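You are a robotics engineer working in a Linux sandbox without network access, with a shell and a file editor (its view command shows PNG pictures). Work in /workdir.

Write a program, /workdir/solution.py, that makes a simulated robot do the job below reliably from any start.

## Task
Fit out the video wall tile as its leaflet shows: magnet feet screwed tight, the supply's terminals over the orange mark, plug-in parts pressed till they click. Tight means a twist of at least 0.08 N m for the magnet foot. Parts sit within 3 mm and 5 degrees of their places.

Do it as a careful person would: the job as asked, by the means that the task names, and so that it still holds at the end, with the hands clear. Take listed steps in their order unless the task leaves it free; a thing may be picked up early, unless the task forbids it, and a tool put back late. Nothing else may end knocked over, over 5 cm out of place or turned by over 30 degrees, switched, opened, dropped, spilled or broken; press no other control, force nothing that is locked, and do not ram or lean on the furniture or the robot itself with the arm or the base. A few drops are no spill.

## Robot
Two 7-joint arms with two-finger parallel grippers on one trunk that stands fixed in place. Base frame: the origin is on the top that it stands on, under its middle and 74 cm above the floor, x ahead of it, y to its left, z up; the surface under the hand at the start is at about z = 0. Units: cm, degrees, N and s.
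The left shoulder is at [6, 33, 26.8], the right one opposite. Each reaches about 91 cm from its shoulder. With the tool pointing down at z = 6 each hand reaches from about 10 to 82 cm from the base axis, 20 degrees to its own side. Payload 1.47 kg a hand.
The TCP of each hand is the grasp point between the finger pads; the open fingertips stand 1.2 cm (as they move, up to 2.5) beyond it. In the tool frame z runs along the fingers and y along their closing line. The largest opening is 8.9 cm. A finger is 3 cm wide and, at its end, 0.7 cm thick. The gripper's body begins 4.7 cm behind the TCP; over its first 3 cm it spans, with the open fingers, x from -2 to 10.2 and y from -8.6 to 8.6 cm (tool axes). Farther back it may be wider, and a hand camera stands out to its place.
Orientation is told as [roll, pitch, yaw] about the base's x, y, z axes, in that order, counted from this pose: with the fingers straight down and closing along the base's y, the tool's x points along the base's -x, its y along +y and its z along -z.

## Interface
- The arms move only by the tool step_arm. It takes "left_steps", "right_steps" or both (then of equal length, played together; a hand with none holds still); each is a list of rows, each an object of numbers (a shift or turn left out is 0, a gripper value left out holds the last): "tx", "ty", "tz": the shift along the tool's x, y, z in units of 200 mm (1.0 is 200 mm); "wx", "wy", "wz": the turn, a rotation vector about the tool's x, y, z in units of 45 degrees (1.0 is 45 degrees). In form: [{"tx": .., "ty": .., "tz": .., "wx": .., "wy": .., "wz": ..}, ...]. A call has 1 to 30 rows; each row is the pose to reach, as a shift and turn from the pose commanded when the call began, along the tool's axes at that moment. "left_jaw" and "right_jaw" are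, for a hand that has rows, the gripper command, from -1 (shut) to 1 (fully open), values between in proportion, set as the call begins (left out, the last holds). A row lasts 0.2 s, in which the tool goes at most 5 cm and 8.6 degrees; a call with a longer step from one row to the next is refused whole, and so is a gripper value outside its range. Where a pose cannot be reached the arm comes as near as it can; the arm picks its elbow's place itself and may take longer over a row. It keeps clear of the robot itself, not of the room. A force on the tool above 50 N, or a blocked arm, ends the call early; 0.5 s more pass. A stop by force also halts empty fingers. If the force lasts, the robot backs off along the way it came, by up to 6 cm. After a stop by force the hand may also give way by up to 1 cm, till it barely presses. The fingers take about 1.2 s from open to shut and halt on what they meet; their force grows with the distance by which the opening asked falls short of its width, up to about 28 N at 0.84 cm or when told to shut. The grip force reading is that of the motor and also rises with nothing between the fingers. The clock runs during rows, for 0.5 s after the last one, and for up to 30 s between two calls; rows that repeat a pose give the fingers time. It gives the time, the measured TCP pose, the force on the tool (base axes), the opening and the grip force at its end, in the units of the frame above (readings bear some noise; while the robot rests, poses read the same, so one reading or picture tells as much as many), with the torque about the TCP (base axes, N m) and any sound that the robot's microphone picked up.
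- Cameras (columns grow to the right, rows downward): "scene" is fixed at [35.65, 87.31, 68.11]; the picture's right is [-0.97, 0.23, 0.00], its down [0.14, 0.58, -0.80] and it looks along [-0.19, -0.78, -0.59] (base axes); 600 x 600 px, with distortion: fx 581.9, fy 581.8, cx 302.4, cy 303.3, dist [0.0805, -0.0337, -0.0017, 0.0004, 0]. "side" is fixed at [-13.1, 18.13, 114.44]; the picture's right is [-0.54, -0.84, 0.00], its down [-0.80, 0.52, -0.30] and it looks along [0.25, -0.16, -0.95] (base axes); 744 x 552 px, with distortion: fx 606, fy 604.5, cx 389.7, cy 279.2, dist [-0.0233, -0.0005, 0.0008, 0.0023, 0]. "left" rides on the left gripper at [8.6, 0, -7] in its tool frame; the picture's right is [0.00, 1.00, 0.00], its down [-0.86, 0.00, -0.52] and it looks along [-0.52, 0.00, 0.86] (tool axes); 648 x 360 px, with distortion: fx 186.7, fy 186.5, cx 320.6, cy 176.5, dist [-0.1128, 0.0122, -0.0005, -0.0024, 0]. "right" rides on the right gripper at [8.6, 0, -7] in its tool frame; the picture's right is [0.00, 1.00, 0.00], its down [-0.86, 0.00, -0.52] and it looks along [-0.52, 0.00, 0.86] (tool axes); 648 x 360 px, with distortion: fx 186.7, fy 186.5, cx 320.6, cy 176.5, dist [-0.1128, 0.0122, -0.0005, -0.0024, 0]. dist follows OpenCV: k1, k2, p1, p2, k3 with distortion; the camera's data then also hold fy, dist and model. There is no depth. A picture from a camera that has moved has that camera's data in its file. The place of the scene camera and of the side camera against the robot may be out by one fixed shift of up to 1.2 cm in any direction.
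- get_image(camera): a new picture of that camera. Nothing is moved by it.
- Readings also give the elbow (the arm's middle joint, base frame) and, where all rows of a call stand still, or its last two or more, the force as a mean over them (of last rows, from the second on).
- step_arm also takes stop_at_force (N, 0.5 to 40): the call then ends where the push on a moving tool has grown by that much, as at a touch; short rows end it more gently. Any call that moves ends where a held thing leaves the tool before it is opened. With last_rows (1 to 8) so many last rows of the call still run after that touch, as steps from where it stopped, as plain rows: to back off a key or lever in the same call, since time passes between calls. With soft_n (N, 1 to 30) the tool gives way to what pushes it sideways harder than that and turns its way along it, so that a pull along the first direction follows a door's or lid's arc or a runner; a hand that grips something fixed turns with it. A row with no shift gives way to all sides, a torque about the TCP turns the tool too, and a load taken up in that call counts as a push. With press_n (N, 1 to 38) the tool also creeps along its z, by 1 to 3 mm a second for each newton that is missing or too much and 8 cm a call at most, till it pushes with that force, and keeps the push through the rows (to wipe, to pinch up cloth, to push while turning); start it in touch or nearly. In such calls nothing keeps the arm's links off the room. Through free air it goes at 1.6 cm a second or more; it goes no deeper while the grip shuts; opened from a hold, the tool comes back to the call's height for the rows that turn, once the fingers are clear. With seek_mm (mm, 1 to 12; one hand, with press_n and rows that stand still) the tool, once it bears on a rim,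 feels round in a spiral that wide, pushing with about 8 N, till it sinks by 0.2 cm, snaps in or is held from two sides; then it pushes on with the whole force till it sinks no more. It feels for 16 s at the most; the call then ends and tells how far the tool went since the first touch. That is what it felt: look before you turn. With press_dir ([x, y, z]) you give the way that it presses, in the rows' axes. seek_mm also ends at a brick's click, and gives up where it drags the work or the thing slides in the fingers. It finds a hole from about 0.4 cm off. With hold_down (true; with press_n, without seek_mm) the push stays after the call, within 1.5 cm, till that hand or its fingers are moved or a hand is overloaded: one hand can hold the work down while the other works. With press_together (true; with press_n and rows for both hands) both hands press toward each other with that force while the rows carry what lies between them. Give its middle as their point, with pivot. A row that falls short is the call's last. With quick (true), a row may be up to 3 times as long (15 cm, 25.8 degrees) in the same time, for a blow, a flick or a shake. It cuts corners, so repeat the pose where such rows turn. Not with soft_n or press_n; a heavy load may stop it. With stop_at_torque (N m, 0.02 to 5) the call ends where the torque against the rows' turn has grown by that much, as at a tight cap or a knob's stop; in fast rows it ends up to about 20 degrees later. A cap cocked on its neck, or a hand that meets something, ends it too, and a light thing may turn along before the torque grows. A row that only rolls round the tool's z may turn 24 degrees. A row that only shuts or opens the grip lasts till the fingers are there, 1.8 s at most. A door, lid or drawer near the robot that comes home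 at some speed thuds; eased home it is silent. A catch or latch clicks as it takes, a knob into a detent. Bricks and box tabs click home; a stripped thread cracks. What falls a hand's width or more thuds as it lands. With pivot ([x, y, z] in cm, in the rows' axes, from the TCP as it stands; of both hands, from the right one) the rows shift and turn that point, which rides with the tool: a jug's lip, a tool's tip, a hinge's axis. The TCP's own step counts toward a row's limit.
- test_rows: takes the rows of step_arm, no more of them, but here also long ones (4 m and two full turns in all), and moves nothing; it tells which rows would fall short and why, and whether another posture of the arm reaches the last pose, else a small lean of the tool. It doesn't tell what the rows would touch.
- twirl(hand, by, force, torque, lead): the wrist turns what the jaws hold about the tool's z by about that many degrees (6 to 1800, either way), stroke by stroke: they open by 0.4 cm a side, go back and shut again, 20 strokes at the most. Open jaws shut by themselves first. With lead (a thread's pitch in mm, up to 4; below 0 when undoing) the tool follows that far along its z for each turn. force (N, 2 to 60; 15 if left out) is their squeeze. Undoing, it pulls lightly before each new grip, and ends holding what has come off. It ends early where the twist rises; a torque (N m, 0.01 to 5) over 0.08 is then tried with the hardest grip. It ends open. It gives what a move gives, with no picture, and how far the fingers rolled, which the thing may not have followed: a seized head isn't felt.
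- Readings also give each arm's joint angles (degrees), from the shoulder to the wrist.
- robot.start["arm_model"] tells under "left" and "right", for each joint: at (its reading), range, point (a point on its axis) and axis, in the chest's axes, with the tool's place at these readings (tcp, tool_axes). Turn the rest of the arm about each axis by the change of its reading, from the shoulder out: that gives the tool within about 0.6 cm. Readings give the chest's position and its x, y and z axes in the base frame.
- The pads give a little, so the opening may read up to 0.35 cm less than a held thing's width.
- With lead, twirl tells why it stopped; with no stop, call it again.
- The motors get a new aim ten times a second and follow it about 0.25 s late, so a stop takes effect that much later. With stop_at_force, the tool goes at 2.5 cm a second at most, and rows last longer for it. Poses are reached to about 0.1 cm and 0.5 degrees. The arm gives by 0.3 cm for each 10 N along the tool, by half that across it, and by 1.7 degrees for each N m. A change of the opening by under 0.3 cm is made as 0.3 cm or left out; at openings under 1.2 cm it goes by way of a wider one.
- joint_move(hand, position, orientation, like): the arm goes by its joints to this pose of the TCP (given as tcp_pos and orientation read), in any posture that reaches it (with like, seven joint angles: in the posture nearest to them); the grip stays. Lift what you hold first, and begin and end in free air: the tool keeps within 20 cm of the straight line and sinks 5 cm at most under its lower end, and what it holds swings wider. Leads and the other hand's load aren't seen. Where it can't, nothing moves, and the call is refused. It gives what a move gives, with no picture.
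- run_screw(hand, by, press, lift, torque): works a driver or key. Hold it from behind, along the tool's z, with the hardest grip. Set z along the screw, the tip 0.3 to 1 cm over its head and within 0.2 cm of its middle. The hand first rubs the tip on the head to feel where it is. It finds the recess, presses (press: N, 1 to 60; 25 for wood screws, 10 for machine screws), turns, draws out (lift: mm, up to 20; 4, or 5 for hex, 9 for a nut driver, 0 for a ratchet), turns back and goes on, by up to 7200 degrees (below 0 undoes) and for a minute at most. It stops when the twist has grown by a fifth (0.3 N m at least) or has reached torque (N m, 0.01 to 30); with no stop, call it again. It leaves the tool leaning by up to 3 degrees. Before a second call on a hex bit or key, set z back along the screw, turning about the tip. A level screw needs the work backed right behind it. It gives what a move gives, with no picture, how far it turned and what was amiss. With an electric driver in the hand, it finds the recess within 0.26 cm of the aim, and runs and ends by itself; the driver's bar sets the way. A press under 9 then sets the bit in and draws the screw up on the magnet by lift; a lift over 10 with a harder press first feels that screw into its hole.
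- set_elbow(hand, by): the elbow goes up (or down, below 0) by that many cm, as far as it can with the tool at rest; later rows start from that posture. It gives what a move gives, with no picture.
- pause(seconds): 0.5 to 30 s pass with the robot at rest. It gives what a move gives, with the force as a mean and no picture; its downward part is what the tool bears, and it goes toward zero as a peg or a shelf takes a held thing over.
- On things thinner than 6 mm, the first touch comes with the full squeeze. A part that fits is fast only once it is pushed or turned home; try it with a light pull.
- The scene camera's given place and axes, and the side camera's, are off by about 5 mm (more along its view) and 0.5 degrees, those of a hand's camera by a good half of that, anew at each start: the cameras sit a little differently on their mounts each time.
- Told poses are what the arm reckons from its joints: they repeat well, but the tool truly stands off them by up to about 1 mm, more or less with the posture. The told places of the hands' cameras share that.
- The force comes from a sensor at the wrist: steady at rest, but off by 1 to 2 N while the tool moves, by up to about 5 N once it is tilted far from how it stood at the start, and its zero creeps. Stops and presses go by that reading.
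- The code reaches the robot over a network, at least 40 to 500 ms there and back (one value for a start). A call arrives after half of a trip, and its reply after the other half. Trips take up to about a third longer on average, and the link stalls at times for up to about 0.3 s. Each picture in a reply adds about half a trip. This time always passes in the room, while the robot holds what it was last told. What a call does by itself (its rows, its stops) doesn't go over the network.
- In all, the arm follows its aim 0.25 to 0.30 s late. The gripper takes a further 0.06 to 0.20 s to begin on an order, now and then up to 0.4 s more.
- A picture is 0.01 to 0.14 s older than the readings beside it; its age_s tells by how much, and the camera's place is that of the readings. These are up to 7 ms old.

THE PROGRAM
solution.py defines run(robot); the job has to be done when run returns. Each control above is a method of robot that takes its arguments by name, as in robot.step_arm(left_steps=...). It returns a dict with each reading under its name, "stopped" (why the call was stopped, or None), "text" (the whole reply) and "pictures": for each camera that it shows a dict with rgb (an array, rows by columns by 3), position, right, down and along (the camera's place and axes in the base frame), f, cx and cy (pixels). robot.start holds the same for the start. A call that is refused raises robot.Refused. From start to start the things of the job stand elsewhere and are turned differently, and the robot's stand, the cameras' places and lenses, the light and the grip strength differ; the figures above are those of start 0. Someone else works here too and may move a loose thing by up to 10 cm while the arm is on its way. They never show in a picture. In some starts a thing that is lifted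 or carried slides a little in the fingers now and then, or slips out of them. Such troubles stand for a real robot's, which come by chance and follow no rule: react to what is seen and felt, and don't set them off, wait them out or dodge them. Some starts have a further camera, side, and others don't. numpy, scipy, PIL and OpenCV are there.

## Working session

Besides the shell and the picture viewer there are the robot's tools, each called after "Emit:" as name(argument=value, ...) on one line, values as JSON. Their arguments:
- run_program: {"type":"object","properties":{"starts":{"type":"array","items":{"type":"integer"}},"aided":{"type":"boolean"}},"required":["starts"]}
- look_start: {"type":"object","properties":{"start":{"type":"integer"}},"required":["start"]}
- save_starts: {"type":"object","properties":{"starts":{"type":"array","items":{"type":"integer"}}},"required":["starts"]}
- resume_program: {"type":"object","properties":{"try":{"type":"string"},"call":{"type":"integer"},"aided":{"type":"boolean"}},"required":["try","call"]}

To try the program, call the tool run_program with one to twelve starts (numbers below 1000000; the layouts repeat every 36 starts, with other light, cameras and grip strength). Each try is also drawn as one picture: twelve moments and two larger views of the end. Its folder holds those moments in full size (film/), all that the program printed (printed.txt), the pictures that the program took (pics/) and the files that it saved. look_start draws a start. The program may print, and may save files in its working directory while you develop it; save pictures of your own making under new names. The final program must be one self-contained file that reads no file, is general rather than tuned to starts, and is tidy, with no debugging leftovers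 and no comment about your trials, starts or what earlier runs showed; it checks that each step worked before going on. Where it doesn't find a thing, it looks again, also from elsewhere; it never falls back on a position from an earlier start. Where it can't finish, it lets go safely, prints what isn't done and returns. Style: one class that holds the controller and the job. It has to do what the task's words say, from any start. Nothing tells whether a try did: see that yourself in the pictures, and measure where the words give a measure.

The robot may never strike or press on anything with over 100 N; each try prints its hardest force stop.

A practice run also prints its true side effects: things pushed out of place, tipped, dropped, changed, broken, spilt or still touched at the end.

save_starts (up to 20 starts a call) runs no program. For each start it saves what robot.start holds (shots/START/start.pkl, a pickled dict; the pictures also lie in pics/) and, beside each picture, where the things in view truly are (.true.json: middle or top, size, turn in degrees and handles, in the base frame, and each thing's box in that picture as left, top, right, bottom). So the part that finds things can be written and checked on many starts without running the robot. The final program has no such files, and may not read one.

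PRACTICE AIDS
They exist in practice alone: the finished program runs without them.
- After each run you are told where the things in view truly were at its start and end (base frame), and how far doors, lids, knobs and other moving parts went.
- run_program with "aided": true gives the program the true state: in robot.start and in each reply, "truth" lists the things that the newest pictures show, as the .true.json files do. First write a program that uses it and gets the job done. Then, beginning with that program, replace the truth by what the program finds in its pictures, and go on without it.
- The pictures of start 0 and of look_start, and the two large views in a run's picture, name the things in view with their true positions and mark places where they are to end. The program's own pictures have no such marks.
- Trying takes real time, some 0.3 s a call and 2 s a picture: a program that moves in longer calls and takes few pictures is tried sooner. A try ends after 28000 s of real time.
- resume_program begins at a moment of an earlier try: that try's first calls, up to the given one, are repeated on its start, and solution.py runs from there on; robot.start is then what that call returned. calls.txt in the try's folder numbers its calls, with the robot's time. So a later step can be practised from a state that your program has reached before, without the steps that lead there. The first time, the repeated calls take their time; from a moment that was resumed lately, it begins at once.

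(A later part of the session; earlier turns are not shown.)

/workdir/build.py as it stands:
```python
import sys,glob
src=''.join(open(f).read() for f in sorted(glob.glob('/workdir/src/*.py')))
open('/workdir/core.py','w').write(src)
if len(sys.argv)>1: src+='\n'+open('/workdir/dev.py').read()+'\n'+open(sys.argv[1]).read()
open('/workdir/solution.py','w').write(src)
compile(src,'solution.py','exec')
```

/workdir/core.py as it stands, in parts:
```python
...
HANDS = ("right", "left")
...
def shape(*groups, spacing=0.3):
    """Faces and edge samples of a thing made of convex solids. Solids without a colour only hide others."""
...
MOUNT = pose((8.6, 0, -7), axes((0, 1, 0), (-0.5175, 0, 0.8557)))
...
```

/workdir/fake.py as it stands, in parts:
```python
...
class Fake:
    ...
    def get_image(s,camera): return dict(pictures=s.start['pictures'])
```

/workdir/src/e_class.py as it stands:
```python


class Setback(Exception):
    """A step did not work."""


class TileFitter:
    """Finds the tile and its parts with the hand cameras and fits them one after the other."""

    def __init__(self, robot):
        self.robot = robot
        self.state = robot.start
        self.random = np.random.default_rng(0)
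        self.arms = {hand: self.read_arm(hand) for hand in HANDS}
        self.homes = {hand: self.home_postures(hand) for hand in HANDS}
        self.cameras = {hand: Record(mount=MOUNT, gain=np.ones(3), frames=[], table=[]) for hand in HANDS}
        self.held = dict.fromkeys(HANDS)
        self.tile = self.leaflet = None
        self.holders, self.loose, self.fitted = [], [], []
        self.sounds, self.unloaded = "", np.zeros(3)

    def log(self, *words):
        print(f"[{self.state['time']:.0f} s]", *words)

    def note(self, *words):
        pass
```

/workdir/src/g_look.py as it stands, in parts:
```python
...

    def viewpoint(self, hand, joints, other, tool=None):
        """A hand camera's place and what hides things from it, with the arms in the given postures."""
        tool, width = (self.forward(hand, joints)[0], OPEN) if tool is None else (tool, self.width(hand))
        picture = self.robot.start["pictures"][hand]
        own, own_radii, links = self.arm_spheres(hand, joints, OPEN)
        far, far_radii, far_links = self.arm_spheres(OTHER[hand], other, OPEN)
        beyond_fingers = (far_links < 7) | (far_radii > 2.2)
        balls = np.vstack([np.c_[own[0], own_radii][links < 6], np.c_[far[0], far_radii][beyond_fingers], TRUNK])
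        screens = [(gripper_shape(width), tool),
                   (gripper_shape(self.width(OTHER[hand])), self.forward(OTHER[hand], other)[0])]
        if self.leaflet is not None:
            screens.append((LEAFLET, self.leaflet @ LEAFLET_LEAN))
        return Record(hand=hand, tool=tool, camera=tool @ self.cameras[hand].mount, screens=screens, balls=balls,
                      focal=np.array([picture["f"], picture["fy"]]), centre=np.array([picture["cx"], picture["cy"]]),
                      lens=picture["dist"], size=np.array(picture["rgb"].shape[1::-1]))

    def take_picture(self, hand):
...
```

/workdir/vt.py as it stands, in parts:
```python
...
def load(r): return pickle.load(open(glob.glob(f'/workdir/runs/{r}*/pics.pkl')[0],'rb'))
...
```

```bash
cd /workdir && cat src/j_hand.py src/k_fit.py src/l_job.py
```

```text
    # ------------------------------------------------------------------ handling

    def reach(self, way, place):
        """Brings a hand to where it waits before it comes down on a place."""
        if not self.go(way.hand, way.joints, place @ way.pose @ HOVER):
            raise Setback("no free way for the arm")

    def grasp(self, hand, part, grasp, in_hand):
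        """Closes in on a part, stopping at a touch, and shuts the fingers on it."""
        start, goal = self.tool(hand), part.place @ inv(in_hand)
        self.glide(hand, goal @ pose((0, 0, max((inv(goal) @ start)[2, 3], -4.5))))
        if self.glide(hand, goal, 0.35, stop_at_force=5):
            opening = self.width(hand)
            self.set_jaws(hand, 0)
            if abs(self.width(hand) - grasp.width + 0.05) < 0.3:
                self.loose = [thing for thing in self.loose if thing is not part]
                short = (inv(self.tool(hand)) @ goal)[:3, 3] * (1, 0, 1)
                self.held[hand], part.in_hand, part.width = part, pose(short) @ in_hand, self.width(hand)
                return
            self.note("width", self.width(hand))
            self.set_jaws(hand, opening)
        self.glide(hand, start)
        raise Setback("the fingers did not get hold of it")

    def let_go(self, hand, opening):
        self.held[hand] = None
        self.set_jaws(hand, opening)
        self.glide(hand, self.tool(hand) @ HOVER, 1.5)

    def take(self, part, way):
        hand = way.hand
        self.set_jaws(hand, way.opening)
        self.reach(way, part.place)
        view = self.see(hand)
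        place = align(part.body, part.place, [view], (0.3, 0.3, 0, 0, 0, 4 if part.rest.period else 0))[0]
        like = likeness(view, part.body, place, self.ground_things())
        self.note("take", hand, way.grasp.use, way.grasp.width, way.opening, gap(place, part.place), like, middle(part))
        if like < 0.45:
            raise Setback("it is no longer where it was")
        part.place = place
        self.grasp(hand, part, way.grasp, inv(way.pose))
        raised = pose((0, 0, 1.5)) @ self.tool(hand)
        if not (self.glide(hand, raised, 0.4, stop_at_force=12) and self.glide(hand, raised @ pose((0, 0, -5)), 1)):
            raise Setback("it is caught")

    def ways_down(self, hand, place):
        """The ways to bring a held part to a place."""
        part = self.held[hand]
        return self.approaches(part, place, [Record(width=part.width, cost=0, pose=inv(part.in_hand))], [hand])

    def put_down(self, hand, places):
        part = self.held[hand]
        for place in places:
            for way in self.ways_down(hand, place)[:1]:
                self.reach(way, place)
                self.glide(hand, pose((0, 0, 2)) @ place @ way.pose)
                self.glide(hand, pose((0, 0, -0.4)) @ place @ way.pose, 0.15, stop_at_force=3)
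                part.place, part.like = self.tool(hand) @ part.in_hand, 2
                self.loose.append(part)
                self.let_go(hand, way.opening)
                return
        raise Setback("no room to put it down")

    def hand_over(self, giver, fit):
        part, taker = self.held[giver], OTHER[giver]
        self.set_jaws(taker, fit.grasp.width + PLAY[0])
        for option in self.meeting(giver, fit):
            if (self.go(giver, option.giving, option.give)
                    and self.travel(taker, option.taking, option.give @ option.take @ STAND_OFF[0])):
                break
        else:
            raise Setback("the hands cannot meet")
        views = [self.see(taker)]
        self.glide(taker, option.give @ option.take @ STAND_OFF[1])
        views.append(self.see(taker))
        expected = self.tool(giver) @ part.in_hand
        spin = 0 if len(part.kind.turns) > 2 else 4
        part.place, support = align(part.kind.body, expected, views, (0.3, 0.3, 0.3, 4, 4, spin), expected[:3, :3],
                                    (8, 5, 3, 2, 1.5))
        self.note("meet", gap(part.place, expected), support, (inv(self.tool(giver)) @ part.place)[:3, 3] - part.in_hand[:3, 3])
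        taken = Record(**{**vars(part), "rest": part.kind.rests[0], "body": part.kind.body})
        self.grasp(taker, taken, fit.grasp, inv(option.take) @ part.in_hand)
        self.held[giver] = None
        self.set_jaws(giver, part.width + PLAY[1])
        self.glide(giver, self.tool(giver) @ pose((0, 0, -9)), 1.5)

    # ------------------------------------------------------------------ fitting

    def nudge(self, hand, shift):
        """Shifts the pose that a hand is told to keep; under load the hand itself goes less far."""
        step = np.array(shift) @ self.tool(hand)[:3, :3] / 20
        return self.call("step_arm", **{hand + "_steps": [dict(zip(("tx", "ty", "tz"), map(float, step)))]})

    def touch(self, hand, goal, high, low):
        """Feels downward from one height over a tool pose to another; gives where from that pose the tool stopped."""
        under = goal[2, 3] + high - self.tool(hand)[2, 3]
        if under > 0:
            self.nudge(hand, (0, 0, under + 0.2))
        self.glide(hand, pose((0, 0, high + 0.15)) @ goal, 1)
        self.glide(hand, pose((0, 0, high)) @ goal, 1)
        self.unloaded = self.force(hand)
        self.glide(hand, pose((0, 0, low)) @ goal, 0.1, stop_at_force=3)
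        return self.tool(hand)[:3, 3] - goal[:3, 3]

    def push(self, hand, most):
        """Pushes down ever harder, giving way to the sides, till something clicks; then eases off."""
        for _ in range(int(most / 2.5)):
            felt = self.force(hand) - self.unloaded
            if "snap" in self.sounds or felt[2] > most - 1:
                break
            if self.nudge(hand, (*0.022 * felt[:2], -np.clip(0.03 * (most - felt[2]), 0.05, 0.2)))["stopped"]:
                break
        self.note("push", felt, self.sounds)
        self.nudge(hand, (self.force(hand) - self.unloaded) * (0.015, 0.015, 0.035))
        return "snap" in self.sounds

    def sight(self, hand, seat):
        """Measures the held part and its socket in one picture.

        Gives the tool's pose with the part on its seat, and the line of sight, along which the picture tells little.
        """
        part, view = self.held[hand], self.see(hand)
        held = view.tool @ part.in_hand
        ray = unit(carry(held, part.body.middle) - view.camera[:3, 3])
        across = axes(np.cross(view.tool[:3, 1], ray), ray)
        place, support = align(part.body, held, [view], (0.15, 0.02, 0, 0, 1.5, 0), across, (6, 4, 3, 2, 1.5))
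        self.note("in hand", (carry(place, part.body.middle) - carry(held, part.body.middle)) @ across,
                  Rotation.from_matrix(place[:3, :3] @ held[:3, :3].T).as_rotvec(degrees=True) @ across[:, 1], support,
                  likeness(view, part.body, place, self.ground_things()))
        part.in_hand = inv(view.tool) @ place
        view.screens += [(thing.body, thing.place) for thing in self.fitted] + [(part.body, place)]
        tile, support = align(TILE, self.tile, [view], (0.15, 0.15, 0.05, 0.1, 0.1, 0.3))
        first = tile
        tile, local = align(around(TILE, seat[:3, 3], part.body.radius + 1.8), tile, [view], (0.1, 0.1, 0, 0, 0, 0), reaches=(3, 2, 1.5))
        self.note("tile", (first @ seat)[:3, 3] - (self.tile @ seat)[:3, 3], heading(tile[:3, 0]), support, (tile @ seat)[:2, 3] - (first @ seat)[:2, 3], local)
        spot = pose((tile @ seat)[:3, 3], rot("z", heading((self.tile @ seat)[:3, 0])))
        return min(spot @ part.kind.turns @ inv(part.in_hand), key=lambda tool: gap(tool, view.tool)[1]), ray

    def enter(self, hand, seated, ray):
        """Touches the socket's rim to learn how low the part hangs, then probes lightly till it sinks in."""
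        made = self.held[hand].kind
        lower = self.touch(hand, seated @ pose((0, 0.45, 0)), made.rim + 0.8, made.rim - 0.6)[2] - made.rim
        self.note("rim", lower, self.force(hand) - self.unloaded)
        if abs(lower) > 0.55:
            raise Setback("it does not meet its socket")
        seated = pose(lower * ray / ray[2]) @ seated
        spots = np.array(list(itertools.product(np.arange(-20, 21) / 50, np.arange(-12, 13) / 50, [0])))
        chances = np.exp(-np.linalg.norm(spots / (0.12, 0.07, 1), axis=1))
        spots = spots @ seated[:3, :3].T * (1, 1, 0)
        for _ in range(16):
            aim = spots[chances.argmax()]
            reached = self.touch(hand, pose(aim) @ seated, made.rim + 0.2, -0.1) + aim
            self.note("probe", aim @ seated[:3, :2], reached @ seated[:3, :2], made.rim - reached[2], self.force(hand) - self.unloaded)
            if reached[2] < made.rim - (0.15 if made.joint == "screwed" else 0.27):
                return pose(reached * (1, 1, 0)) @ seated
            for tried, width in ((reached, 0.07), (aim, 0.03)):
                chances *= 1 - 0.97 * np.exp(-(np.linalg.norm((spots - tried)[:, :2], axis=1) / width) ** 4)
        raise Setback("it does not go into its socket")

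    def screw(self, hand):
        """Turns a foot till it is tight. The fingers end open."""
        self.held[hand], turned = None, 0
        for _ in range(5):
            reply = self.call("twirl", hand=hand, by=1500, force=15, torque=0.12, lead=0.7)
            turned += reply.get("fingers rolled", 0)
            if reply["stopped"]:
                break
        self.note("turned", turned, reply["stopped"], self.sounds)
        return "twist" in (reply["stopped"] or "")

    def press_home(self, hand, part):
        """Presses on a part's top with the shut fingertips."""
        top = 9 - cast(part.body, (0, 0, 9), np.array([(0, 0, 8)]))[1][0]
        self.set_jaws(hand, 0)
        home = pose(carry(part.place, (0, 0, top + tip_depth(0))), self.tool(hand)[:3, :3])
        height = self.touch(hand, home, part.kind.rim + 0.4, -0.4)[2]
        self.note("top", height)
        clicked = -0.3 < height < part.kind.rim - 0.1 and self.push(hand, 47)
        self.note("end", self.tool(hand)[:3, 3] - home[:3, 3])
        self.glide(hand, home @ HOVER, 1.5)
        return clicked

    def install(self, hand, seat):
        part, ways = self.held[hand], self.ways_down(hand, self.tile @ seat)
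        if not ways:
            raise Setback("it cannot be fitted as it is held")
        self.reach(ways[0], self.tile @ seat)
        self.glide(hand, pose((0, 0, 3.5)) @ self.tile @ seat @ ways[0].pose)
        self.sounds = ""
        seated = self.enter(hand, *self.sight(hand, seat))
        if part.kind.joint == "screwed":
            fast = self.screw(hand)
        else:
            fast = self.push(hand, 22 if part.kind.joint == "plugged" else 8)
        self.note("at", self.tool(hand)[:3, 3] - seated[:3, 3])
        self.let_go(hand, ways[0].opening)
        part.place, part.seat = self.tile @ seat, seat
        if not fast and part.kind.joint != "screwed":
            part.place = seated @ part.in_hand
            fast = self.press_home(hand, part) or part.kind.joint == "laid"
            part.place = self.tile @ seat
        view = self.see(hand)
        place, support = align(part.body, part.place, [view], (0.15, 0.15, 0, 0, 0, 1))
        self.note("seated", gap(place, part.place), support, likeness(view, part.body, place, self.ground_things()))
        if not fast:
            self.lose(part, middle(part))
            raise Setback("it is not fast in its seat")
        self.fitted.append(part)

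    # ------------------------------------------------------------------ the job

    def free_seats(self, made):
        return [seat for seat in made.seats if all(thing.seat is not seat for thing in self.fitted)]

    def advance(self, made):
        """Fits a part of a kind to one of its free seats, or lays it down where that will be easier."""
        found = sorted((thing for thing in self.loose if thing.kind is made), key=lambda thing: -thing.like)
        if not found:
            self.survey(SPOTS)
            raise Setback("none was known, so the table was searched again")
        part = self.examine(found[0])
        if part is None:
            raise Setback("it is not where it seemed to be")
        part.like = 0.5
        plan = self.plan(part, self.free_seats(made))
        self.take(part, plan.way)
        if plan.relay is not None:
            self.put_down(plan.way.hand, itertools.chain([plan.relay], self.free_places(part)))
            return
        if plan.fit.hand != plan.way.hand:
            self.hand_over(plan.way.hand, plan.fit)
        self.install(plan.fit.hand, plan.seat)
        self.log(made.name, "fitted")

    def recover(self):
        """Draws the hands back from what they are near, and lays down what they hold."""
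        for hand in HANDS:
            if self.clearance(hand, self.joints(hand), self.obstacles())[0] < 2:
                self.glide(hand, self.tool(hand) @ pose((0, 0, -5)), 0.5, stop_at_force=15)
        for hand in HANDS:
            if self.held[hand]:
                self.put_down(hand, self.free_places(self.held[hand]))

    def work(self):
        for made in PARTS:
            tidy = True
            for _ in range(8 + 6 * len(made.seats)):
                if not self.free_seats(made):
                    break
                try:
                    if not tidy:
                        self.recover()
                    tidy = True
                    self.advance(made)
                except Setback as setback:
                    self.log(f"{made.name}: {setback}")
                    tidy = False
            if self.free_seats(made):
                return

    def run(self):
        self.find_tile()
        self.survey(SPOTS)
        self.work()
        for hand in HANDS:
            self.travel(hand, self.homes[hand][0])


def run(robot):
    TileFitter(robot).run()
```

```bash
cd /workdir && cat dev.py job.py job2.py lg.sh vt.py
```

```text
import pickle,io,time as _time
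REG=[o for k in PARTS+HOLDERS for o in [k,k.body,*k.rests,*[r.body for r in k.rests],*k.seats,*k.grasps]]
IDS={id(o):i+1 for i,o in enumerate(REG)}
np.set_printoptions(precision=2,suppress=True,linewidth=170)
class Dev(TileFitter):
    def __init__(s,robot):
        s.pics=[]; super().__init__(robot)
    def snap(s,cam,tag=''):
        r=s.robot.get_image(camera=cam); p=r['pictures'][cam]
        s.pics.append(dict(p,tag=tag,cam=cam,truth=r.get('truth'),rd={k:v for k,v in s.state.items() if k not in('pictures','truth')}))
        return p
    tag=''
    def log(s,*w):
        with open('log.txt','a') as f: print(f"[{s.state['time']:.0f}]",*w,file=f)
    def note(s,*w):
        s.log(*[np.round(x,2) if isinstance(x,(float,np.floating,tuple)) else x for x in w])
    def take_picture(s,h):
        import sys
        f=sys._getframe(2); tag=f.f_code.co_name
        if tag=='look_at': tag=f.f_back.f_code.co_name
        s.call('pause',seconds=.5); p=s.snap(h,tag)
        s.pics[-1].update(mount=s.cameras[h].mount,gain=s.cameras[h].gain,tile=s.tile,leaflet=s.leaflet,held={a:(b.kind.name,b.in_hand) for a,b in s.held.items() if b},fitted=[(t.kind.name,t.place) for t in s.fitted],holders=[(t.kind.name,t.place) for t in s.holders])
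        s.log('pic',len(s.pics)-1,tag,h[0])
        for a,b in s.held.items():
            T=[t for t in s.pics[-1]['truth'] or [] if b and t['name']==b.kind.name]
            if T:
                E=s.tool(a)@b.in_hand; c=carry(E,b.body.middle); t=min(T,key=lambda t:np.linalg.norm(t['centre']-c))
                s.note('TRUE',a,(t['centre']-c)@s.tool(a)[:3,:3],'tilt',t['tilt'],np.degrees(np.arccos(min(1,E[2,2]))))
        return p['rgb']
    verbose=False
    def call(s,name,**a):
        try: r=super().call(name,**a)
        except Setback:
            s.log('  LOST in',name,[s.tool(h)[:3,3] for h in HANDS],s.state['stopped'],s.state.get('heard')); raise
        extra={k:v for k,v in r.items() if not k.startswith(('left_','right_','chest','stop')) and 'joints allow' not in k and 'head pan' not in k and k not in('time','text','pictures','truth')}
        if r['stopped'] and 'as was asked' not in r['stopped'] and name!='twirl' or s.verbose or set(extra)-{'fingers rolled','strokes'} and extra.get('heard')!='snap':
            h=a.get('hand') or ('left' if 'left_steps' in a else 'right')
            s.log('  >',name,h[0],*[f'{k}={v}' for k,v in a.items() if not k.endswith('steps') and k not in('hand','like','position','orientation')],'tcp',s.tool(h)[:3,3],'F',s.force(h),'mean',r.get(h+'_mean force'),'M',np.array(r[h+'_moment']),'w',s.width(h),'|',(r['stopped'] or '').split('; the commanded')[0].replace('the force on the tool ',''),extra or '')
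        return r
    states=[]
    def keep(s,tag):
        f=io.BytesIO(); P=pickle.Pickler(f); P.persistent_id=lambda o:IDS.get(id(o))
        for t in s.loose+s.fitted+s.holders+[b for b in s.held.values() if b]: t.view=None
        P.dump({k:getattr(s,k) for k in('tile','leaflet','holders','loose','fitted','held')}|{'cameras':{h:Record(**{**vars(c),'frames':[c.frames[0][:1,:1]]*8 if c.frames else [],'table':[]}) for h,c in s.cameras.items()}})
        s.states.append((s.state['time'],tag,f.getvalue()))
    def restore(s,run):
        L=pickle.load(open(f'/workdir/runs/{run}/states.pkl','rb')); t,tag,b=min(L,key=lambda e:abs(e[0]-s.state['time']))
        U=pickle.Unpickler(io.BytesIO(b)); U.persistent_load=lambda i:REG[i-1]; vars(s).update(U.load()); s.log('restored',t,tag)
    def advance(s,made):
        s.keep('advance'); s.log('--',made.name); return super().advance(made)
    def install(s,h,seat):
        s.held[h].seat=seat; s.keep('install'); return super().install(h,seat)
    def dump(s):
        pickle.dump(s.states,open('states.pkl','wb')); s.dump_pics()
    def dump_pics(s): pickle.dump(s.pics,open('pics.pkl','wb'))
    def goto(s,h,T,margin=0):
        q,ok=s.postures(h,T)
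        c=s.clearance(h,q,s.obstacles())[0]
        if not ok[0] or c<margin: raise RuntimeError(('skip',h,T[:3,3],ok,c,q))
        r=s.travel(h,q[0],T)
        if not r: raise RuntimeError(('travel failed',h,T[:3,3]))
        return r
def down(x,y,z,yaw=0,pitch=0): return pose((x,y,z),rot('z',yaw)@rot('y',pitch)@DOWN)
def run(robot):
    s=Dev(robot)
    try: s.run()
    except Exception:
        import traceback; s.log(traceback.format_exc()); print('EXC')
    finally:
        s.dump(); print('fitted',len(s.fitted),'t',s.state['time'])
def run(robot):
    s=Dev(robot); s.restore('016_start0'); h='right'; part=s.held[h]; seat=part.seat
    way=s.ways_down(h,s.tile@seat)[0]; s.reach(way,s.tile@seat); s.glide(h,pose((0,0,3.5))@s.tile@seat@way.pose)
    keep=part.in_hand; seated,ray=s.sight(h,seat); spot=seated@part.in_hand; part.in_hand=keep; seated=spot@inv(keep)
    R=seated[:3,:3]
    for dx,dy in((0,0),(.1,0),(0,0),(0,.1),(0,-.1),(0,0)):
        G=pose((0,0,1.5))@seated@pose((dx,dy,0)); L=[]
        for i in range(3): s.glide(h,G,1); L.append((s.tool(h)[:3,3]-G[:3,3])@R)
        s.note('track',dx,dy,*L)
    for dx,dy in [(0,.45),(0,-.45)]+[(x,0) for x in(-.5,-.3,-.2,-.1,-.05,0,.05,.1,.2,.3,.5)]+[(0,y) for y in(-.2,-.1,.1,.2)]:
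        r=s.touch(h,seated@pose((dx,dy,0)),.95,-.1); m0=np.array(s.state['right_moment']); f0=s.force(h)
        s.nudge(h,(0,0,-.2)); F=(s.force(h)-f0)@R; M=(np.array(s.state['right_moment'])-m0)@R
        s.note(dx,dy,'reached',r@R[:,:2]+(dx,dy),'h',r[2],s.tool(h)[2,3]-seated[2,3],'F',F,'lever',np.array([3.3*F[0]-100*M[1],3.3*F[1]+100*M[0]])/F[2])
    s.dump()
#!/bin/bash
# lg.sh run start [from-time] [to-time]
grep -v "^\[[0-9]*\] pic" runs/$1_start$2/log.txt | awk -v a=${3:-0} -v b=${4:-99999} '{t=substr($1,2)+0; if(!/^\[/ || (t>=a&&t<=b))print}' | sed 's/  */ /g; s/\[ /\[/g; s/ \]/\]/g; s/the twist at the wrist rose to the torque asked for/tight/; s/magnet foot/foot/' | cut -c1-170
"""dev helpers for vision tests"""
import pickle,sys,glob,time,os
os.system('cd /workdir && python3 -c "import glob;open(\'core.py\',\'w\').write(\'\'.join(open(f).read() for f in sorted(glob.glob(\'src/*.py\'))))"')
from core import *
import core
from mont import mont
np.set_printoptions(precision=2,suppress=True,linewidth=170)
NOM=pose((8.65,0,-7.1),axes((0,1,0),(-.5175,0,.8557)))
def toolof(rd,h): return pose(rd[h+'_tcp_pos'],Rotation.from_euler('xyz',rd[h+'_orientation'],degrees=True).as_matrix()@DOWN)
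def mkview(p,mount=NOM,gain=1.,rd=None,h=None):
    rd=rd or p['rd']; h=h or p['cam']; T=toolof(rd,h)
    rgb=cv2.GaussianBlur(np.float32(p['rgb']),(0,0),.5)*np.float32(gain)
    return Record(rgb=p['rgb'],tones=tone(rgb),camera=T@mount,tool=T,hand=h,width=rd[h+'_width'],focal=np.array([p['f'],p['fy']]),centre=np.array([p['cx'],p['cy']]),lens=p['dist'],size=np.array([648,360]),screens=[(gripper_shape(rd[h+'_width']),T)],balls=np.zeros((0,4)))
def overlay(view,body,place,n=400,reach=2,half=None,edges=True,at=None):
    uv=project(view,carry(place,body.corners)); c=(uv.min(0)+uv.max(0))/2 if at is None else np.array(at); half=half or (uv.max(0)-uv.min(0)).max()/2+6
    k=n/(2*half); M=np.array([[-k,0,n/2+k*c[0]],[0,-k,n/2+k*c[1]]])
    im=cv2.warpAffine(view.rgb[:,:,::-1],M,(n,n),flags=cv2.INTER_CUBIC); im=((im/255)**.75*290).clip(0,255).astype(np.uint8)
    e=find_edges(view,body,place,reach) if edges else None
    if e:
        px=project(view,carry(place,e.points)); q=px+e.across*e.offset[:,None]
        for a,b,t in zip(px@M[:,:2].T+M[:,2],q@M[:,:2].T+M[:,2],e.trust):
            cv2.circle(im,tuple(np.int32(a*16)),20,(255,0,255),-1,cv2.LINE_AA,4)
            if t>.3: cv2.line(im,tuple(np.int32(a*16)),tuple(np.int32(b*16)),(0,255,0),1,cv2.LINE_AA,4)
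    return im
def load(r): return pickle.load(open(glob.glob(f'/workdir/runs/{r}*/pics.pkl')[0],'rb'))
def label(im,t): cv2.putText(im,str(t),(3,14),0,.45,(0,255,255),1,cv2.LINE_AA); return im
def vec(T): return np.r_[T[:3,3],Rotation.from_matrix(T[:3,:3]).as_rotvec(degrees=True)]
from scipy.optimize import least_squares
from scipy.spatial import cKDTree
def bundle(build,x0,sig,obs,reaches=(3,2,1.5,1.5),names=None):
    """build(x)->dict of bodies ; obs(x)->list of (bodykey, place, view). Gauss-Newton on x with prior sig"""
    x=np.array(x0,float); sig=np.array(sig,float)
    for reach in reaches:
        B=build(x); O=obs(x); E=[]
        for k,T,v in O:
            e=find_edges(v,B[k],T,reach)
            if e:
                key=np.c_[B[k].points,B[k].owners]; e.idx=cKDTree(key).query(np.c_[e.points,e.owners])[1]
            E.append(e)
        def res(x,B2=None):
            B2=B2 or build(x)
            if any(len(B2[k].points)!=len(B[k].points) for k in B): return None
            return np.concatenate([(project(v,carry(T,B2[k].points[e.idx]))*e.across).sum(1)-e.goal for (k,T,v),e in zip(obs(x),E) if e])
        r=res(x); J=[]
        for i in range(len(x)):
            for h in(1e-3,-1e-3):
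                d=np.zeros(len(x));d[i]=h; r2=res(x+d)
                if r2 is not None: J.append((r2-r)/h); break
            else: J.append(0*r)
        J=np.array(J).T; w0=np.concatenate([e.trust*e.length for e in E if e])
        for sp in(.6*reach,.4*reach,.3*reach,.3*reach,.3*reach):
            W=J.T*w0/(1+(r/sp)**2); d=-np.linalg.solve(W@J+np.diag(1/sig**2),W@r+(x-x0)/sig**2); x=x+d; r=r+J@d
    print('median res',np.median(abs(r[w0>0])).round(3),'support',np.average(abs(r)<1,weights=w0).round(2))
    return x
def revw(v,mount): return Record(**{**vars(v),'camera':v.tool@mount})
def tw(x): return twist(np.r_[x[:3],np.radians(x[3:6])])
def replay(run,start):
    """a fitter with the run's calibration, and views of all its pictures"""
    from fake import Fake
    d=glob.glob(f'/workdir/runs/{run}_start{start}')[0]; P=pickle.load(open(d+'/pics.pkl','rb')); c=pickle.load(open(d+'/cal.pkl','rb'))
    k=TileFitter(Fake(start%36)); k.tile=c[0]; k.leaflet=c[0]@pose((15.9,0,0))
    for h in HANDS: k.cameras[h].mount,k.cameras[h].gain=c[1][h]
    V=[]
    for p in P:
        k.state=p['rd']; h=p['cam']; v=k.viewpoint(h,k.joints(h),k.joints(OTHER[h]),k.tool(h))
        v.rgb=np.clip(p['rgb']*k.cameras[h].gain,0,255).astype(np.uint8); v.tones=k.develop(h,cv2.GaussianBlur(np.float32(p['rgb']),(0,0),.5)); v.tag=p['tag']; v.truth=p['truth']; v.rd=p['rd']; V.append(v)
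    return k,V
def zoom(v,X,half,n=300):
    X=np.array(X,float); d=unit(X-v.camera[:3,3]); ex=unit(np.cross(d,(0,1,0.01))*-1); ey=np.cross(d,ex)
    a=(np.arange(n)+.5)/n*2*half-half; A,B=np.meshgrid(a,a)
    uv=np.float32(project(v,X+A[...,None]*ex+B[...,None]*ey))
    return cv2.remap(v.rgb,uv[...,0],uv[...,1],cv2.INTER_CUBIC)[:,:,::-1].copy()
def bestviews(V,X,n=2):
    X=np.array(X,float); W=[v for v in V if visible(v,X[None])[0]]
    return sorted(W,key=lambda v:np.linalg.norm(v.camera[:3,3]-X))[:n]
K={k.name:k for k in PARTS+HOLDERS}
def views(run,start):
    """a fitter and views of all pictures of a full run, each with the calibration of its time"""
    from fake import Fake
    P=pickle.load(open(glob.glob(f'/workdir/runs/{run}_start{start}')[0]+'/pics.pkl','rb')); k=TileFitter(Fake(start%36)); V=[]
    for p in P:
        k.state=p['rd']; h=p['cam']
        if 'mount' in p: k.cameras[h].mount,k.cameras[h].gain,k.tile,k.leaflet=p['mount'],p['gain'],p['tile'],p['leaflet']
        v=k.viewpoint(h,k.joints(h),k.joints(OTHER[h]),k.tool(h)); v.focal=np.array([p['f'],p['fy']]); v.centre=np.array([p['cx'],p['cy']]); v.lens=p['dist']
        v.rgb=np.clip(p['rgb']*k.cameras[h].gain,0,255).astype(np.uint8); v.tones=k.develop(h,cv2.GaussianBlur(np.float32(p['rgb']),(0,0),.5)); v.tag=p['tag']; v.truth=p['truth']; v.rd=p['rd']; v.p=p
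        th=lambda L:[Record(kind=K[n],body=K[n].body,place=T) for n,T in L]
        v.fitted,v.holders=th(p.get('fitted',[])),th(p.get('holders',[])); V.append(v)
    return k,V
def save(ims,cols,w=None): cv2.imwrite('/workdir/v/a.png',mont(ims,cols,w or ims[0].shape[1]))
```

View /workdir/start0/pics/000_side.png

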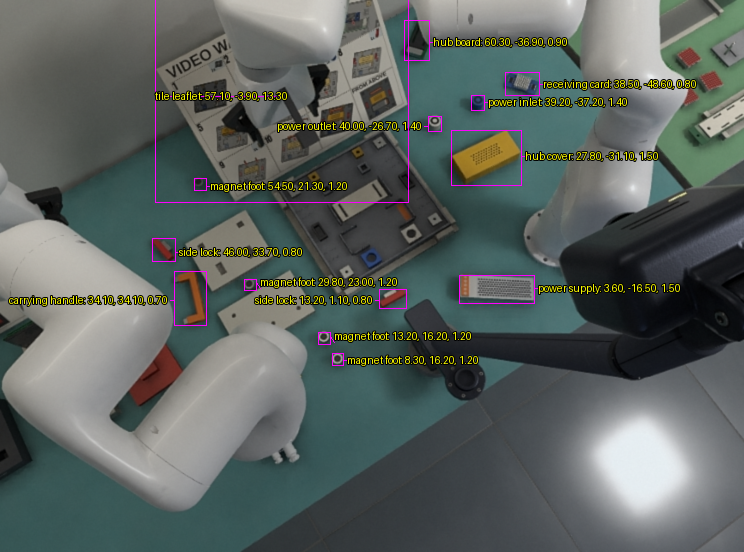

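```bash
cd /workdir && cat world.py t10.py fake.py; ./lg.sh 016 0 | head -120; cat runs/016_start0/calls.txt | sed -n 368,380p | cut -c1-200
```

```text
"""truth layouts as things, for offline planning tests"""
from core import *
from lay import layout,tile_xy
from fake import Fake
K={k.name:k for k in PARTS+HOLDERS}
def thing(t,flip=0):
    k=K[t['name']]; rest=k.rests[int(t['tilt']>45)]
    return k,rest
def world(s,flip=0):
    k=TileFitter(Fake(s)); c=tile_xy(s) if s!=29 else (36.5,-49); k.tile=flat(*c,0,0); k.leaflet=k.tile@pose((16.2,0,0))
    L=layout(s); hs={'lock holder':flat(c[0]+7,c[1]+27,0,0),'magnet holder':flat(c[0]-8,c[1]+27,0,0)}
    if s==23: hs['magnet holder']=flat(c[0]-5.6,c[1]+25.4,0,0)
    if s==29: hs['magnet holder']=flat(c[0]-11.2,c[1]+25.6,0,0); hs['lock holder']=flat(c[0]+4.8,c[1]+25.9,0,0)
    if s==9: hs['magnet holder']=flat(c[0]-6.8,c[1]+26.6,0,0)
    for t in L:
        if t['name']=='lock holder': hs[t['name']]=flat(*t['centre'][:2],0,t['yaw']+90)
        elif t['name']=='tile leaflet': k.leaflet=flat(*t['centre'][:2],0,t['yaw']+90)@pose((-9.7,0,0))
        elif t['name'] in K and t['name']!='magnet holder':
            kd,rest=thing(t); yaw=YAW(t)
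            k.loose.append(Record(kind=kd,rest=rest,body=rest.body,place=flat(*t['centre'][:2],max(t['foot_top_z'][0],0),yaw+180*flip)@rest.pose,like=1,t=t))
    k.holders=[Record(kind=K[n],body=K[n].body,place=p) for n,p in hs.items()]
    return k
def YAW(t): return t['yaw']+(90 if t['name'] in('side lock','locating pin') else 0)
from vt import *
from world import *
from multiprocessing import Pool
def one(a):
    s,flip=a; k=world(s,flip); out=[]; t0=time.time(); relays=0
    for kd in PARTS:
        seats=list(kd.seats)
        for p in [p for p in k.loose if p.kind is kd]:
            try:
                pl=k.plan(p,seats); c=pl.cost
                if pl.relay is not None:
                    relays+=1; note=f"{kd.name[:12]} relay {pl.way.hand[0]} {c:.1f}"; p.place=pl.relay; pl=k.plan(p,seats)
                    if pl.relay is not None: out.append(note+' AGAIN'); pl.seat=seats[0]
                    elif pl.cost>7 or c>11: out.append(note)
                elif c>6.5: out.append(f"{kd.name[:12]} {pl.way.hand[0]} {pl.way.cost:.1f}+{pl.fit.cost:.1f}")
                seat=pl.seat
            except Setback: out.append(f"**{kd.name} FAIL at {middle(p).round()} {carry(inv(k.tile),middle(p)).round()}"); seat=seats[0]
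            seats=[x for x in seats if x is not seat]; k.loose=[x for x in k.loose if x is not p]; k.fitted.append(Record(body=kd.body,place=k.tile@seat))
    return f"{s} f{flip} tile {k.tile[:2,3]} {time.time()-t0:.0f}s relays {relays} "+'; '.join(out)
if __name__=='__main__':
    with Pool(2) as P:
        for r in P.imap(one,eval(sys.argv[1])): print(r,flush=True)
"""kinematic stand-in for the robot, to test planning offline"""
import pickle,copy,numpy as np
from core import *
class Fake:
    class Refused(Exception): pass
    def __init__(s,n):
        s.start=pickle.load(open(f'/workdir/shots/{n}/start.pkl','rb')); s.st=dict(s.start); s.k=TileFitter(s); s.n=0
    def setq(s,h,q):
        T=s.k.forward(h,q)[0]; s.st=dict(s.st); s.st[h+'_joint angles']=list(q); s.st[h+'_tcp_pos']=list(T[:3,3]); s.st[h+'_orientation']=list(Rotation.from_matrix(T[:3,:3]@DOWN).as_euler('xyz',degrees=True)); s.st['stopped']=None; s.st['time']+=2; return s.st
    def joint_move(s,hand,position,orientation,like): s.n+=1; return s.setq(hand,np.array(like))
    def pause(s,seconds): return s.st
    def get_image(s,camera): return dict(pictures=s.start['pictures'])
[48] -- foot
[80] measured foot True [8.24 16.2 1.15] [1.63 1.08] 3.21 1.66
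[87] take right fit 1.96 3.46 [0.01 0.] 0.84 [8.24 16.2 1.15]
[100] TRUE right [-0.05 0.04 -0.03] tilt 0 0.28
[100] in hand [0.01 -0.01 0.] 1.62 0.79 0.74
[100] tile [0.15 0.07 -0.01] 0.13 0.68 [-0.03 -0.04] 1.0
[105] rim 0.03 [0.2 0.1 0.3]
[109] probe [0. 0.] [-0.05 0.] 0.27 [0.5 -0.5 0.7]
[257] turned 2140.0 tight 
[257] at [0.08 -0.15 0.]
[261] seated [0.24 0.] 0.6 0.27
[261] foot fitted
[261] -- foot
[273] measured foot True [54.5 21.37 1.15] [1.71 1.16] 2.22 1.72
[297] take left move 1.96 3.46 [0.08 0.] 0.9 [54.5 21.37 1.15]
[325] -- foot
[333] measured foot True [12.05 -20.01 1.15] [1.72 1.03] 0.6 1.71
[338] take left fit 1.96 3.46 [0.04 0.] 0.85 [12.05 -20.01 1.15]
[354] TRUE left [-0. 0.07 0.01] tilt 1 0.2
[354] in hand [-0. -0.01 -0.] 0.11 0.75 0.76
[354] tile [0.25 -0.16 -0.06] -0.02 0.72 [-0.07 0.03] 1.0
[359] rim 0.04 [-0.1 0.2 0.6]
[364] probe [0. 0.] [-0.06 0.03] 0.26 [-1. 1.2 0.7]
[520] turned 2158.0 tight 
[520] at [-0.05 -0.02 0.07]
[524] seated [0.2 0.] 0.6 0.29
[524] foot fitted
[524] -- foot
[535] measured foot True [13.16 16.33 2.39] [0.96 0.94] 5.06 0.93
[535] foot: it is not where it seemed to be
[535] -- foot
[544] measured foot True [29.77 23.05 1.54] [1.17 1.04] 1.19 1.59
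[556] hop off right None [-48.8 -2.9 19.2 97.7 2.6 78.2 -56.] [-34.14 -2.66 5.01 97.75 2.06 78.18 -55.5]
[558] hop off right None [-23.3 -0.1 37.3 96.4 3.3 74.9 -74.6] [5.68 -0.05 8.55 96.36 3.08 74.77 -74.26]
[562] take right fit 1.96 3.46 [0.29 0.] 0.8 [29.77 23.05 1.54]
[575] TRUE right [-0.35 -0.04 0.39] tilt 2 0.0
[575] in hand [-0.07 -0. -0.] -3.29 0.53 0.56
[575] tile [0.18 -0.02 -0.03] 0.25 0.82 [-0.04 0.01] 0.75
[580] rim 0.48 [0.5 0. 0.6]
[584] probe [0. 0.] [-0.03 0.02] -0.01 [0.2 -0.2 0.7]
[588] probe [0.04 0.] [0.05 0.] 0.0 [0. 0.4 0.6]
[592] probe [0.1 0.] [0.14 0.03] -0.01 [0.1 -0.1 0.7]
[596] probe [0.08 -0.06] [0.04 -0.03] 0.01 [0.1 -0.7 0.4]
[600] probe [-0.1 -0.06] [-0.05 -0.09] 0.03 [0.4 -0.1 0.7]
[604] probe [0.12 -0.06] [0.15 -0.03] 0.02 [0.1 -0.1 0.7]
[608] probe [-0.16 -0.] [-0.17 0.] 0.27 [0. 0.4 1.1]
[756] turned 2133.0 tight 
[756] at [0.27 0.02 -0.06]
[759] seated [0.14 0.] 0.68 0.44
[759] foot fitted
[759] -- foot
[764] refused right [17.81 -19.53 11.98] [66.82 -46.54 6.23 173. -16.53 66.98 -12.61] it found no way there; nothing moved
[768] refused right [11.69 -23.2 9.75] [73.55 -45.54 0.08 175.09 -7.05 74.66 -103.08] it found no way there; nothing moved
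[771] refused right [11.69 -23.2 9.75] [73.55 -45.54 0.08 175.09 -7.05 74.66 -103.08] it found no way there; nothing moved
[774] measured foot False [7.81 -27.36 2.73] [0.79 0.77] 1.77 0.76
[774] foot: it is not where it seemed to be
[774] -- foot
[787] foot: it is not where it seemed to be
[787] -- foot
[796] measured foot False [18.68 9.42 0.98] [1.16 1.03] 0.13 1.16
[796] foot: no way to take it to its seat
[796] -- foot
[798] hop off right None [73.3 -0.9 12.6 139.6 -6.2 34.2 31.] [85.89 -0.73 0. 139.5 -6.2 34.17 30.8]
[804] measured foot True [13.16 16.27 1.15] [1.61 1.02] 2.08 1.64
[812] take right fit 1.96 3.46 [0.09 0.] 0.79 [13.16 16.27 1.15]
[827] TRUE right [-0.01 0.07 -0.05] tilt 2 0.14
[827] in hand [-0.04 -0.02 -0.] 0.75 0.4 0.38
[827] tile [0.12 0.04 -0.05] 0.52 0.8 [0.01 0.01] 0.5
[832] rim 0.06 [-0.2 -0.1 1.]
[836] probe [0. 0.] [-0.03 0.02] 0.24 [-0.3 -0.1 0.3]
[990] turned 2143.0 tight 
[990] at [-0.11 -0.01 -0.13]
[994] seated [0.07 0.01] 0.74 0.38
[994] foot fitted
[994] -- hub board
[1004] measured hub board True [60.42 -36.84 0.85] [1.53 0.39] 2.59 1.49
[1010] take right fit 4.6 6.1 [0.08 0.09] 0.73 [60.42 -36.84 0.85]
[1026] TRUE right [-0.03 -0.03 0.04] tilt 0 0.36
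[1026] in hand [-0. -0.03 -0.] -0.25 0.43 0.62
[1026] tile [0.1 0. 0.03] 0.61 0.65 [-0. 0.02] 0.94
[1032] rim -0.02 [0.1 -0.2 0.8]
[1036] probe [0. 0.] [0.01 -0.] 0.17 [0.1 0.3 0.]
[1040] probe [-0.08 -0.] [-0.03 -0.01] 0.2 [0. 0.6 -0.7]
[1045] probe [0.1 0.] [0. 0.02] 0.15 [-0.5 -0.7 0.3]
[1050] probe [0.08 -0.04] [-0.01 -0.04] 0.38 [0.7 0. 0.7]
[1055] push [-1.6 -3. 19.1] snap
[1056] at [-0.02 -0.03 0.03]
[1060] seated [0.1 0.22] 0.58 0.79
[1060] hub board fitted
[1060] -- receiving card
[1069] measured receiving card True [38.46 -48.53 0.77] [1.68 0.64] 1.01 1.68
[1077] take right fit 3.0 4.5 [0.12 0.16] 0.73 [38.46 -48.53 0.77]
[1082] width 0.0
[1085] receiving card: the fingers did not get hold of it
[1085] -- receiving card
[1089] receiving card: it is not where it seemed to be
[1089] -- receiving card
[1120] receiving card: none was known, so the table was searched again
[1120] -- receiving card
[1147] measured receiving card True [31.93 -54.69 0.77] [1.68 0.63] 0.7 1.69
[1154] take right fit 3.0 4.5 [0.13 0.12] 0.74 [31.93 -54.69 0.77]
[1169] TRUE right [0. 0.05 0.04] tilt 0 0.1
[1169] in hand [-0.02 -0.03 0.] -1.98 0.73 0.68
[1169] tile [0.02 -0.06 -0.07] 0.35 0.67 [0. 0.] 0.0
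[1174] rim 0.18 [-0.3 0. 1.1]
[1178] probe [0. 0.] [0.05 -0.02] 0.14 [-0.2 -0.1 0.8]
[1182] probe [-0.06 -0.] [-0.02 0.02] -0.03 [0.4 0. 0.6]
[1187] probe [-0.12 -0.02] [-0.04 0.02] -0.02 [0.4 0. 0.8]
[1191] probe [0.12 0.02] [0.14 -0.03] 0.19 [-0.1 0. 0.3]
[1195] probe [0.06 0.06] [0.04 0.08] 0.17 [-0.3 0. 0.3]
[1199] probe [-0.04 -0.08] [-0.01 -0.02] -0.03 [1.1 0.2 0.5]
[1203] probe [-0.16 -0.] [-0.09 0.05] 0.0 [-0.1 0.3 1.]
[1207] probe [-0.12 -0.06] [-0.09 0.03] -0.02 [0.8 0.2 0.8]
[1212] probe [0.12 0.06] [0.16 0.08] 0.17 [0.1 0.1 0.6]
[1216] probe [-0. -0.1] [-0.03 0.01] -0.03 [0.5 0.2 0.6]
[1220] probe [-0.16 -0.04] [-0.1 -0.01] -0.1 [2.9 -0.5 0.7]
[1224] probe [-0.08 -0.1] [-0.02 -0.03] 0.08 [0.6 -0.2 0.4]
[1228] probe [0.06 -0.1] [0.12 -0.15] 0.02 [0. 0.3 0.5]
[1232] probe [-0.22 -0.] [-0.24 0.] -0.11 [0.5 0.2 -0.2]
[1236] probe [-0.04 -0.12] [-0.02 0.] 0.0 [0. 0.3 0.9]
368 1154.0 s pause
369 1154.1 s get_image
370 1155.0 s step_arm
371 1158.2 s step_arm
372 1159.6 s step_arm
373 1161.1 s step_arm
374 1162.9 s step_arm
375 1165.0 s joint_move
376 1167.5 s joint_move
377 1168.3 s step_arm
378 1169.4 s pause
379 1169.5 s get_image
380 1170.9 s step_arm
```

```bash
cd /workdir && python3 - <<'E'
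import re
p='src/g_look.py'; s=open(p).read()
s=s.replace('''        picture = self.robot.start["pictures"][hand]
''','')
s=s.replace('''balls=balls,
                      focal=np.array([picture["f"], picture["fy"]]), centre=np.array([picture["cx"], picture["cy"]]),
                      lens=picture["dist"], size=np.array(picture["rgb"].shape[1::-1]))
''','''balls=balls,
                      **self.cameras[hand].optics)
''')
s=s.replace('''    def viewpoint(self''','''    def read_camera(self, hand):
        picture = self.robot.get_image(camera=hand)["pictures"][hand]
        optics = dict(focal=np.array([picture["f"], picture["fy"]]), centre=np.array([picture["cx"], picture["cy"]]),
                      lens=picture["dist"], size=np.array(picture["rgb"].shape[1::-1]))
        return Record(optics=optics, mount=MOUNT, gain=np.ones(3), frames=[], table=[])

    def viewpoint(self''')
open(p,'w').write(s)
p='src/e_class.py'; s=open(p).read()
s=s.replace('{hand: Record(mount=MOUNT, gain=np.ones(3), frames=[], table=[]) for hand in HANDS}','{hand: self.read_camera(hand) for hand in HANDS}')
open(p,'w').write(s)
p='dev.py'; s=open(p).read()
s=s.replace("vars(s).update(U.load()); s.log","C=s.cameras; vars(s).update(U.load()); [setattr(s.cameras[h],'optics',C[h].optics) for h in HANDS]; s.log")
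open(p,'w').write(s)
E
python3 build.py job2.py
```

```text
(no output)
```

Emit:
resume_program(try="016_start0", call=374)

```text
start 0: the program ran to its end; ended at 1281 s after 109 calls; force stops 0; side effects: tile card is still touched; picture: runs/018_start0/film.png
truly, at the start (base frame, cm): power supply middle [3.6, -16.5, 1.5], turned 55.0 degrees; hub cover middle [27.8, -31.1, 1.5], turned -95.0 degrees; magnet foot middle [54.5, 21.3, 1.2], turned -119.0 degrees; magnet foot middle [8.3, 16.2, 1.2], turned -174.0 degrees; magnet foot middle [29.8, 23.0, 1.2], turned -123.0 degrees; magnet foot middle [13.2, 16.2, 1.2], turned -156.0 degrees; locating pin middle [17.2, 34.8, 0.7], turned 54.0 degrees; locating pin middle [10.6, 24.3, 0.7], turned -157.0 degrees; side lock middle [46.0, 33.7, 0.8], turned -79.0 degrees; side lock middle [13.2, 1.1, 0.8], turned -3.0 degrees; power inlet middle [39.2, -37.2, 1.4], turned -96.0 degrees; power outlet middle [40.0, -26.7, 1.4], turned 93.0 degrees; carrying handle middle [34.1, 34.1, 0.7], turned -15.0 degrees; hub board middle [60.3, -36.9, 0.9], turned -52.0 degrees; receiving card middle [38.5, -48.6, 0.8], turned 37.0 degrees; tile leaflet middle [57.1, -3.9, 13.3], turned -90.0 degrees
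truly, at the end (base frame, cm): power supply middle [3.6, -16.5, 1.5], turned 55.0 degrees; hub cover middle [27.8, -31.1, 1.5], turned -95.0 degrees; magnet foot middle [41.6, -14.1, 3.9], turned -96.0 degrees; magnet foot middle [41.6, 6.1, 3.9], turned 74.0 degrees; magnet foot middle [21.4, 6.1, 3.9], turned -115.0 degrees; magnet foot middle [21.4, -14.1, 3.9], turned -110.0 degrees; locating pin middle [17.2, 34.8, 0.7], turned 54.0 degrees; locating pin middle [10.6, 24.3, 0.7], turned -157.0 degrees; side lock middle [46.0, 33.7, 0.8], turned -79.0 degrees; side lock middle [13.2, 1.1, 0.8], turned -3.0 degrees; power inlet middle [39.2, -37.2, 1.4], turned -96.0 degrees; power outlet middle [40.0, -26.7, 1.4], turned 93.0 degrees; carrying handle middle [34.1, 34.1, 0.7], turned -15.0 degrees; hub board middle [32.9, -4.0, 3.4], turned -90.0 degrees; receiving card middle [32.9, -4.0, 4.6], turned -90.0 degrees; video wall tile middle [31.5, -4.0, 2.2], turned -90.0 degrees
```

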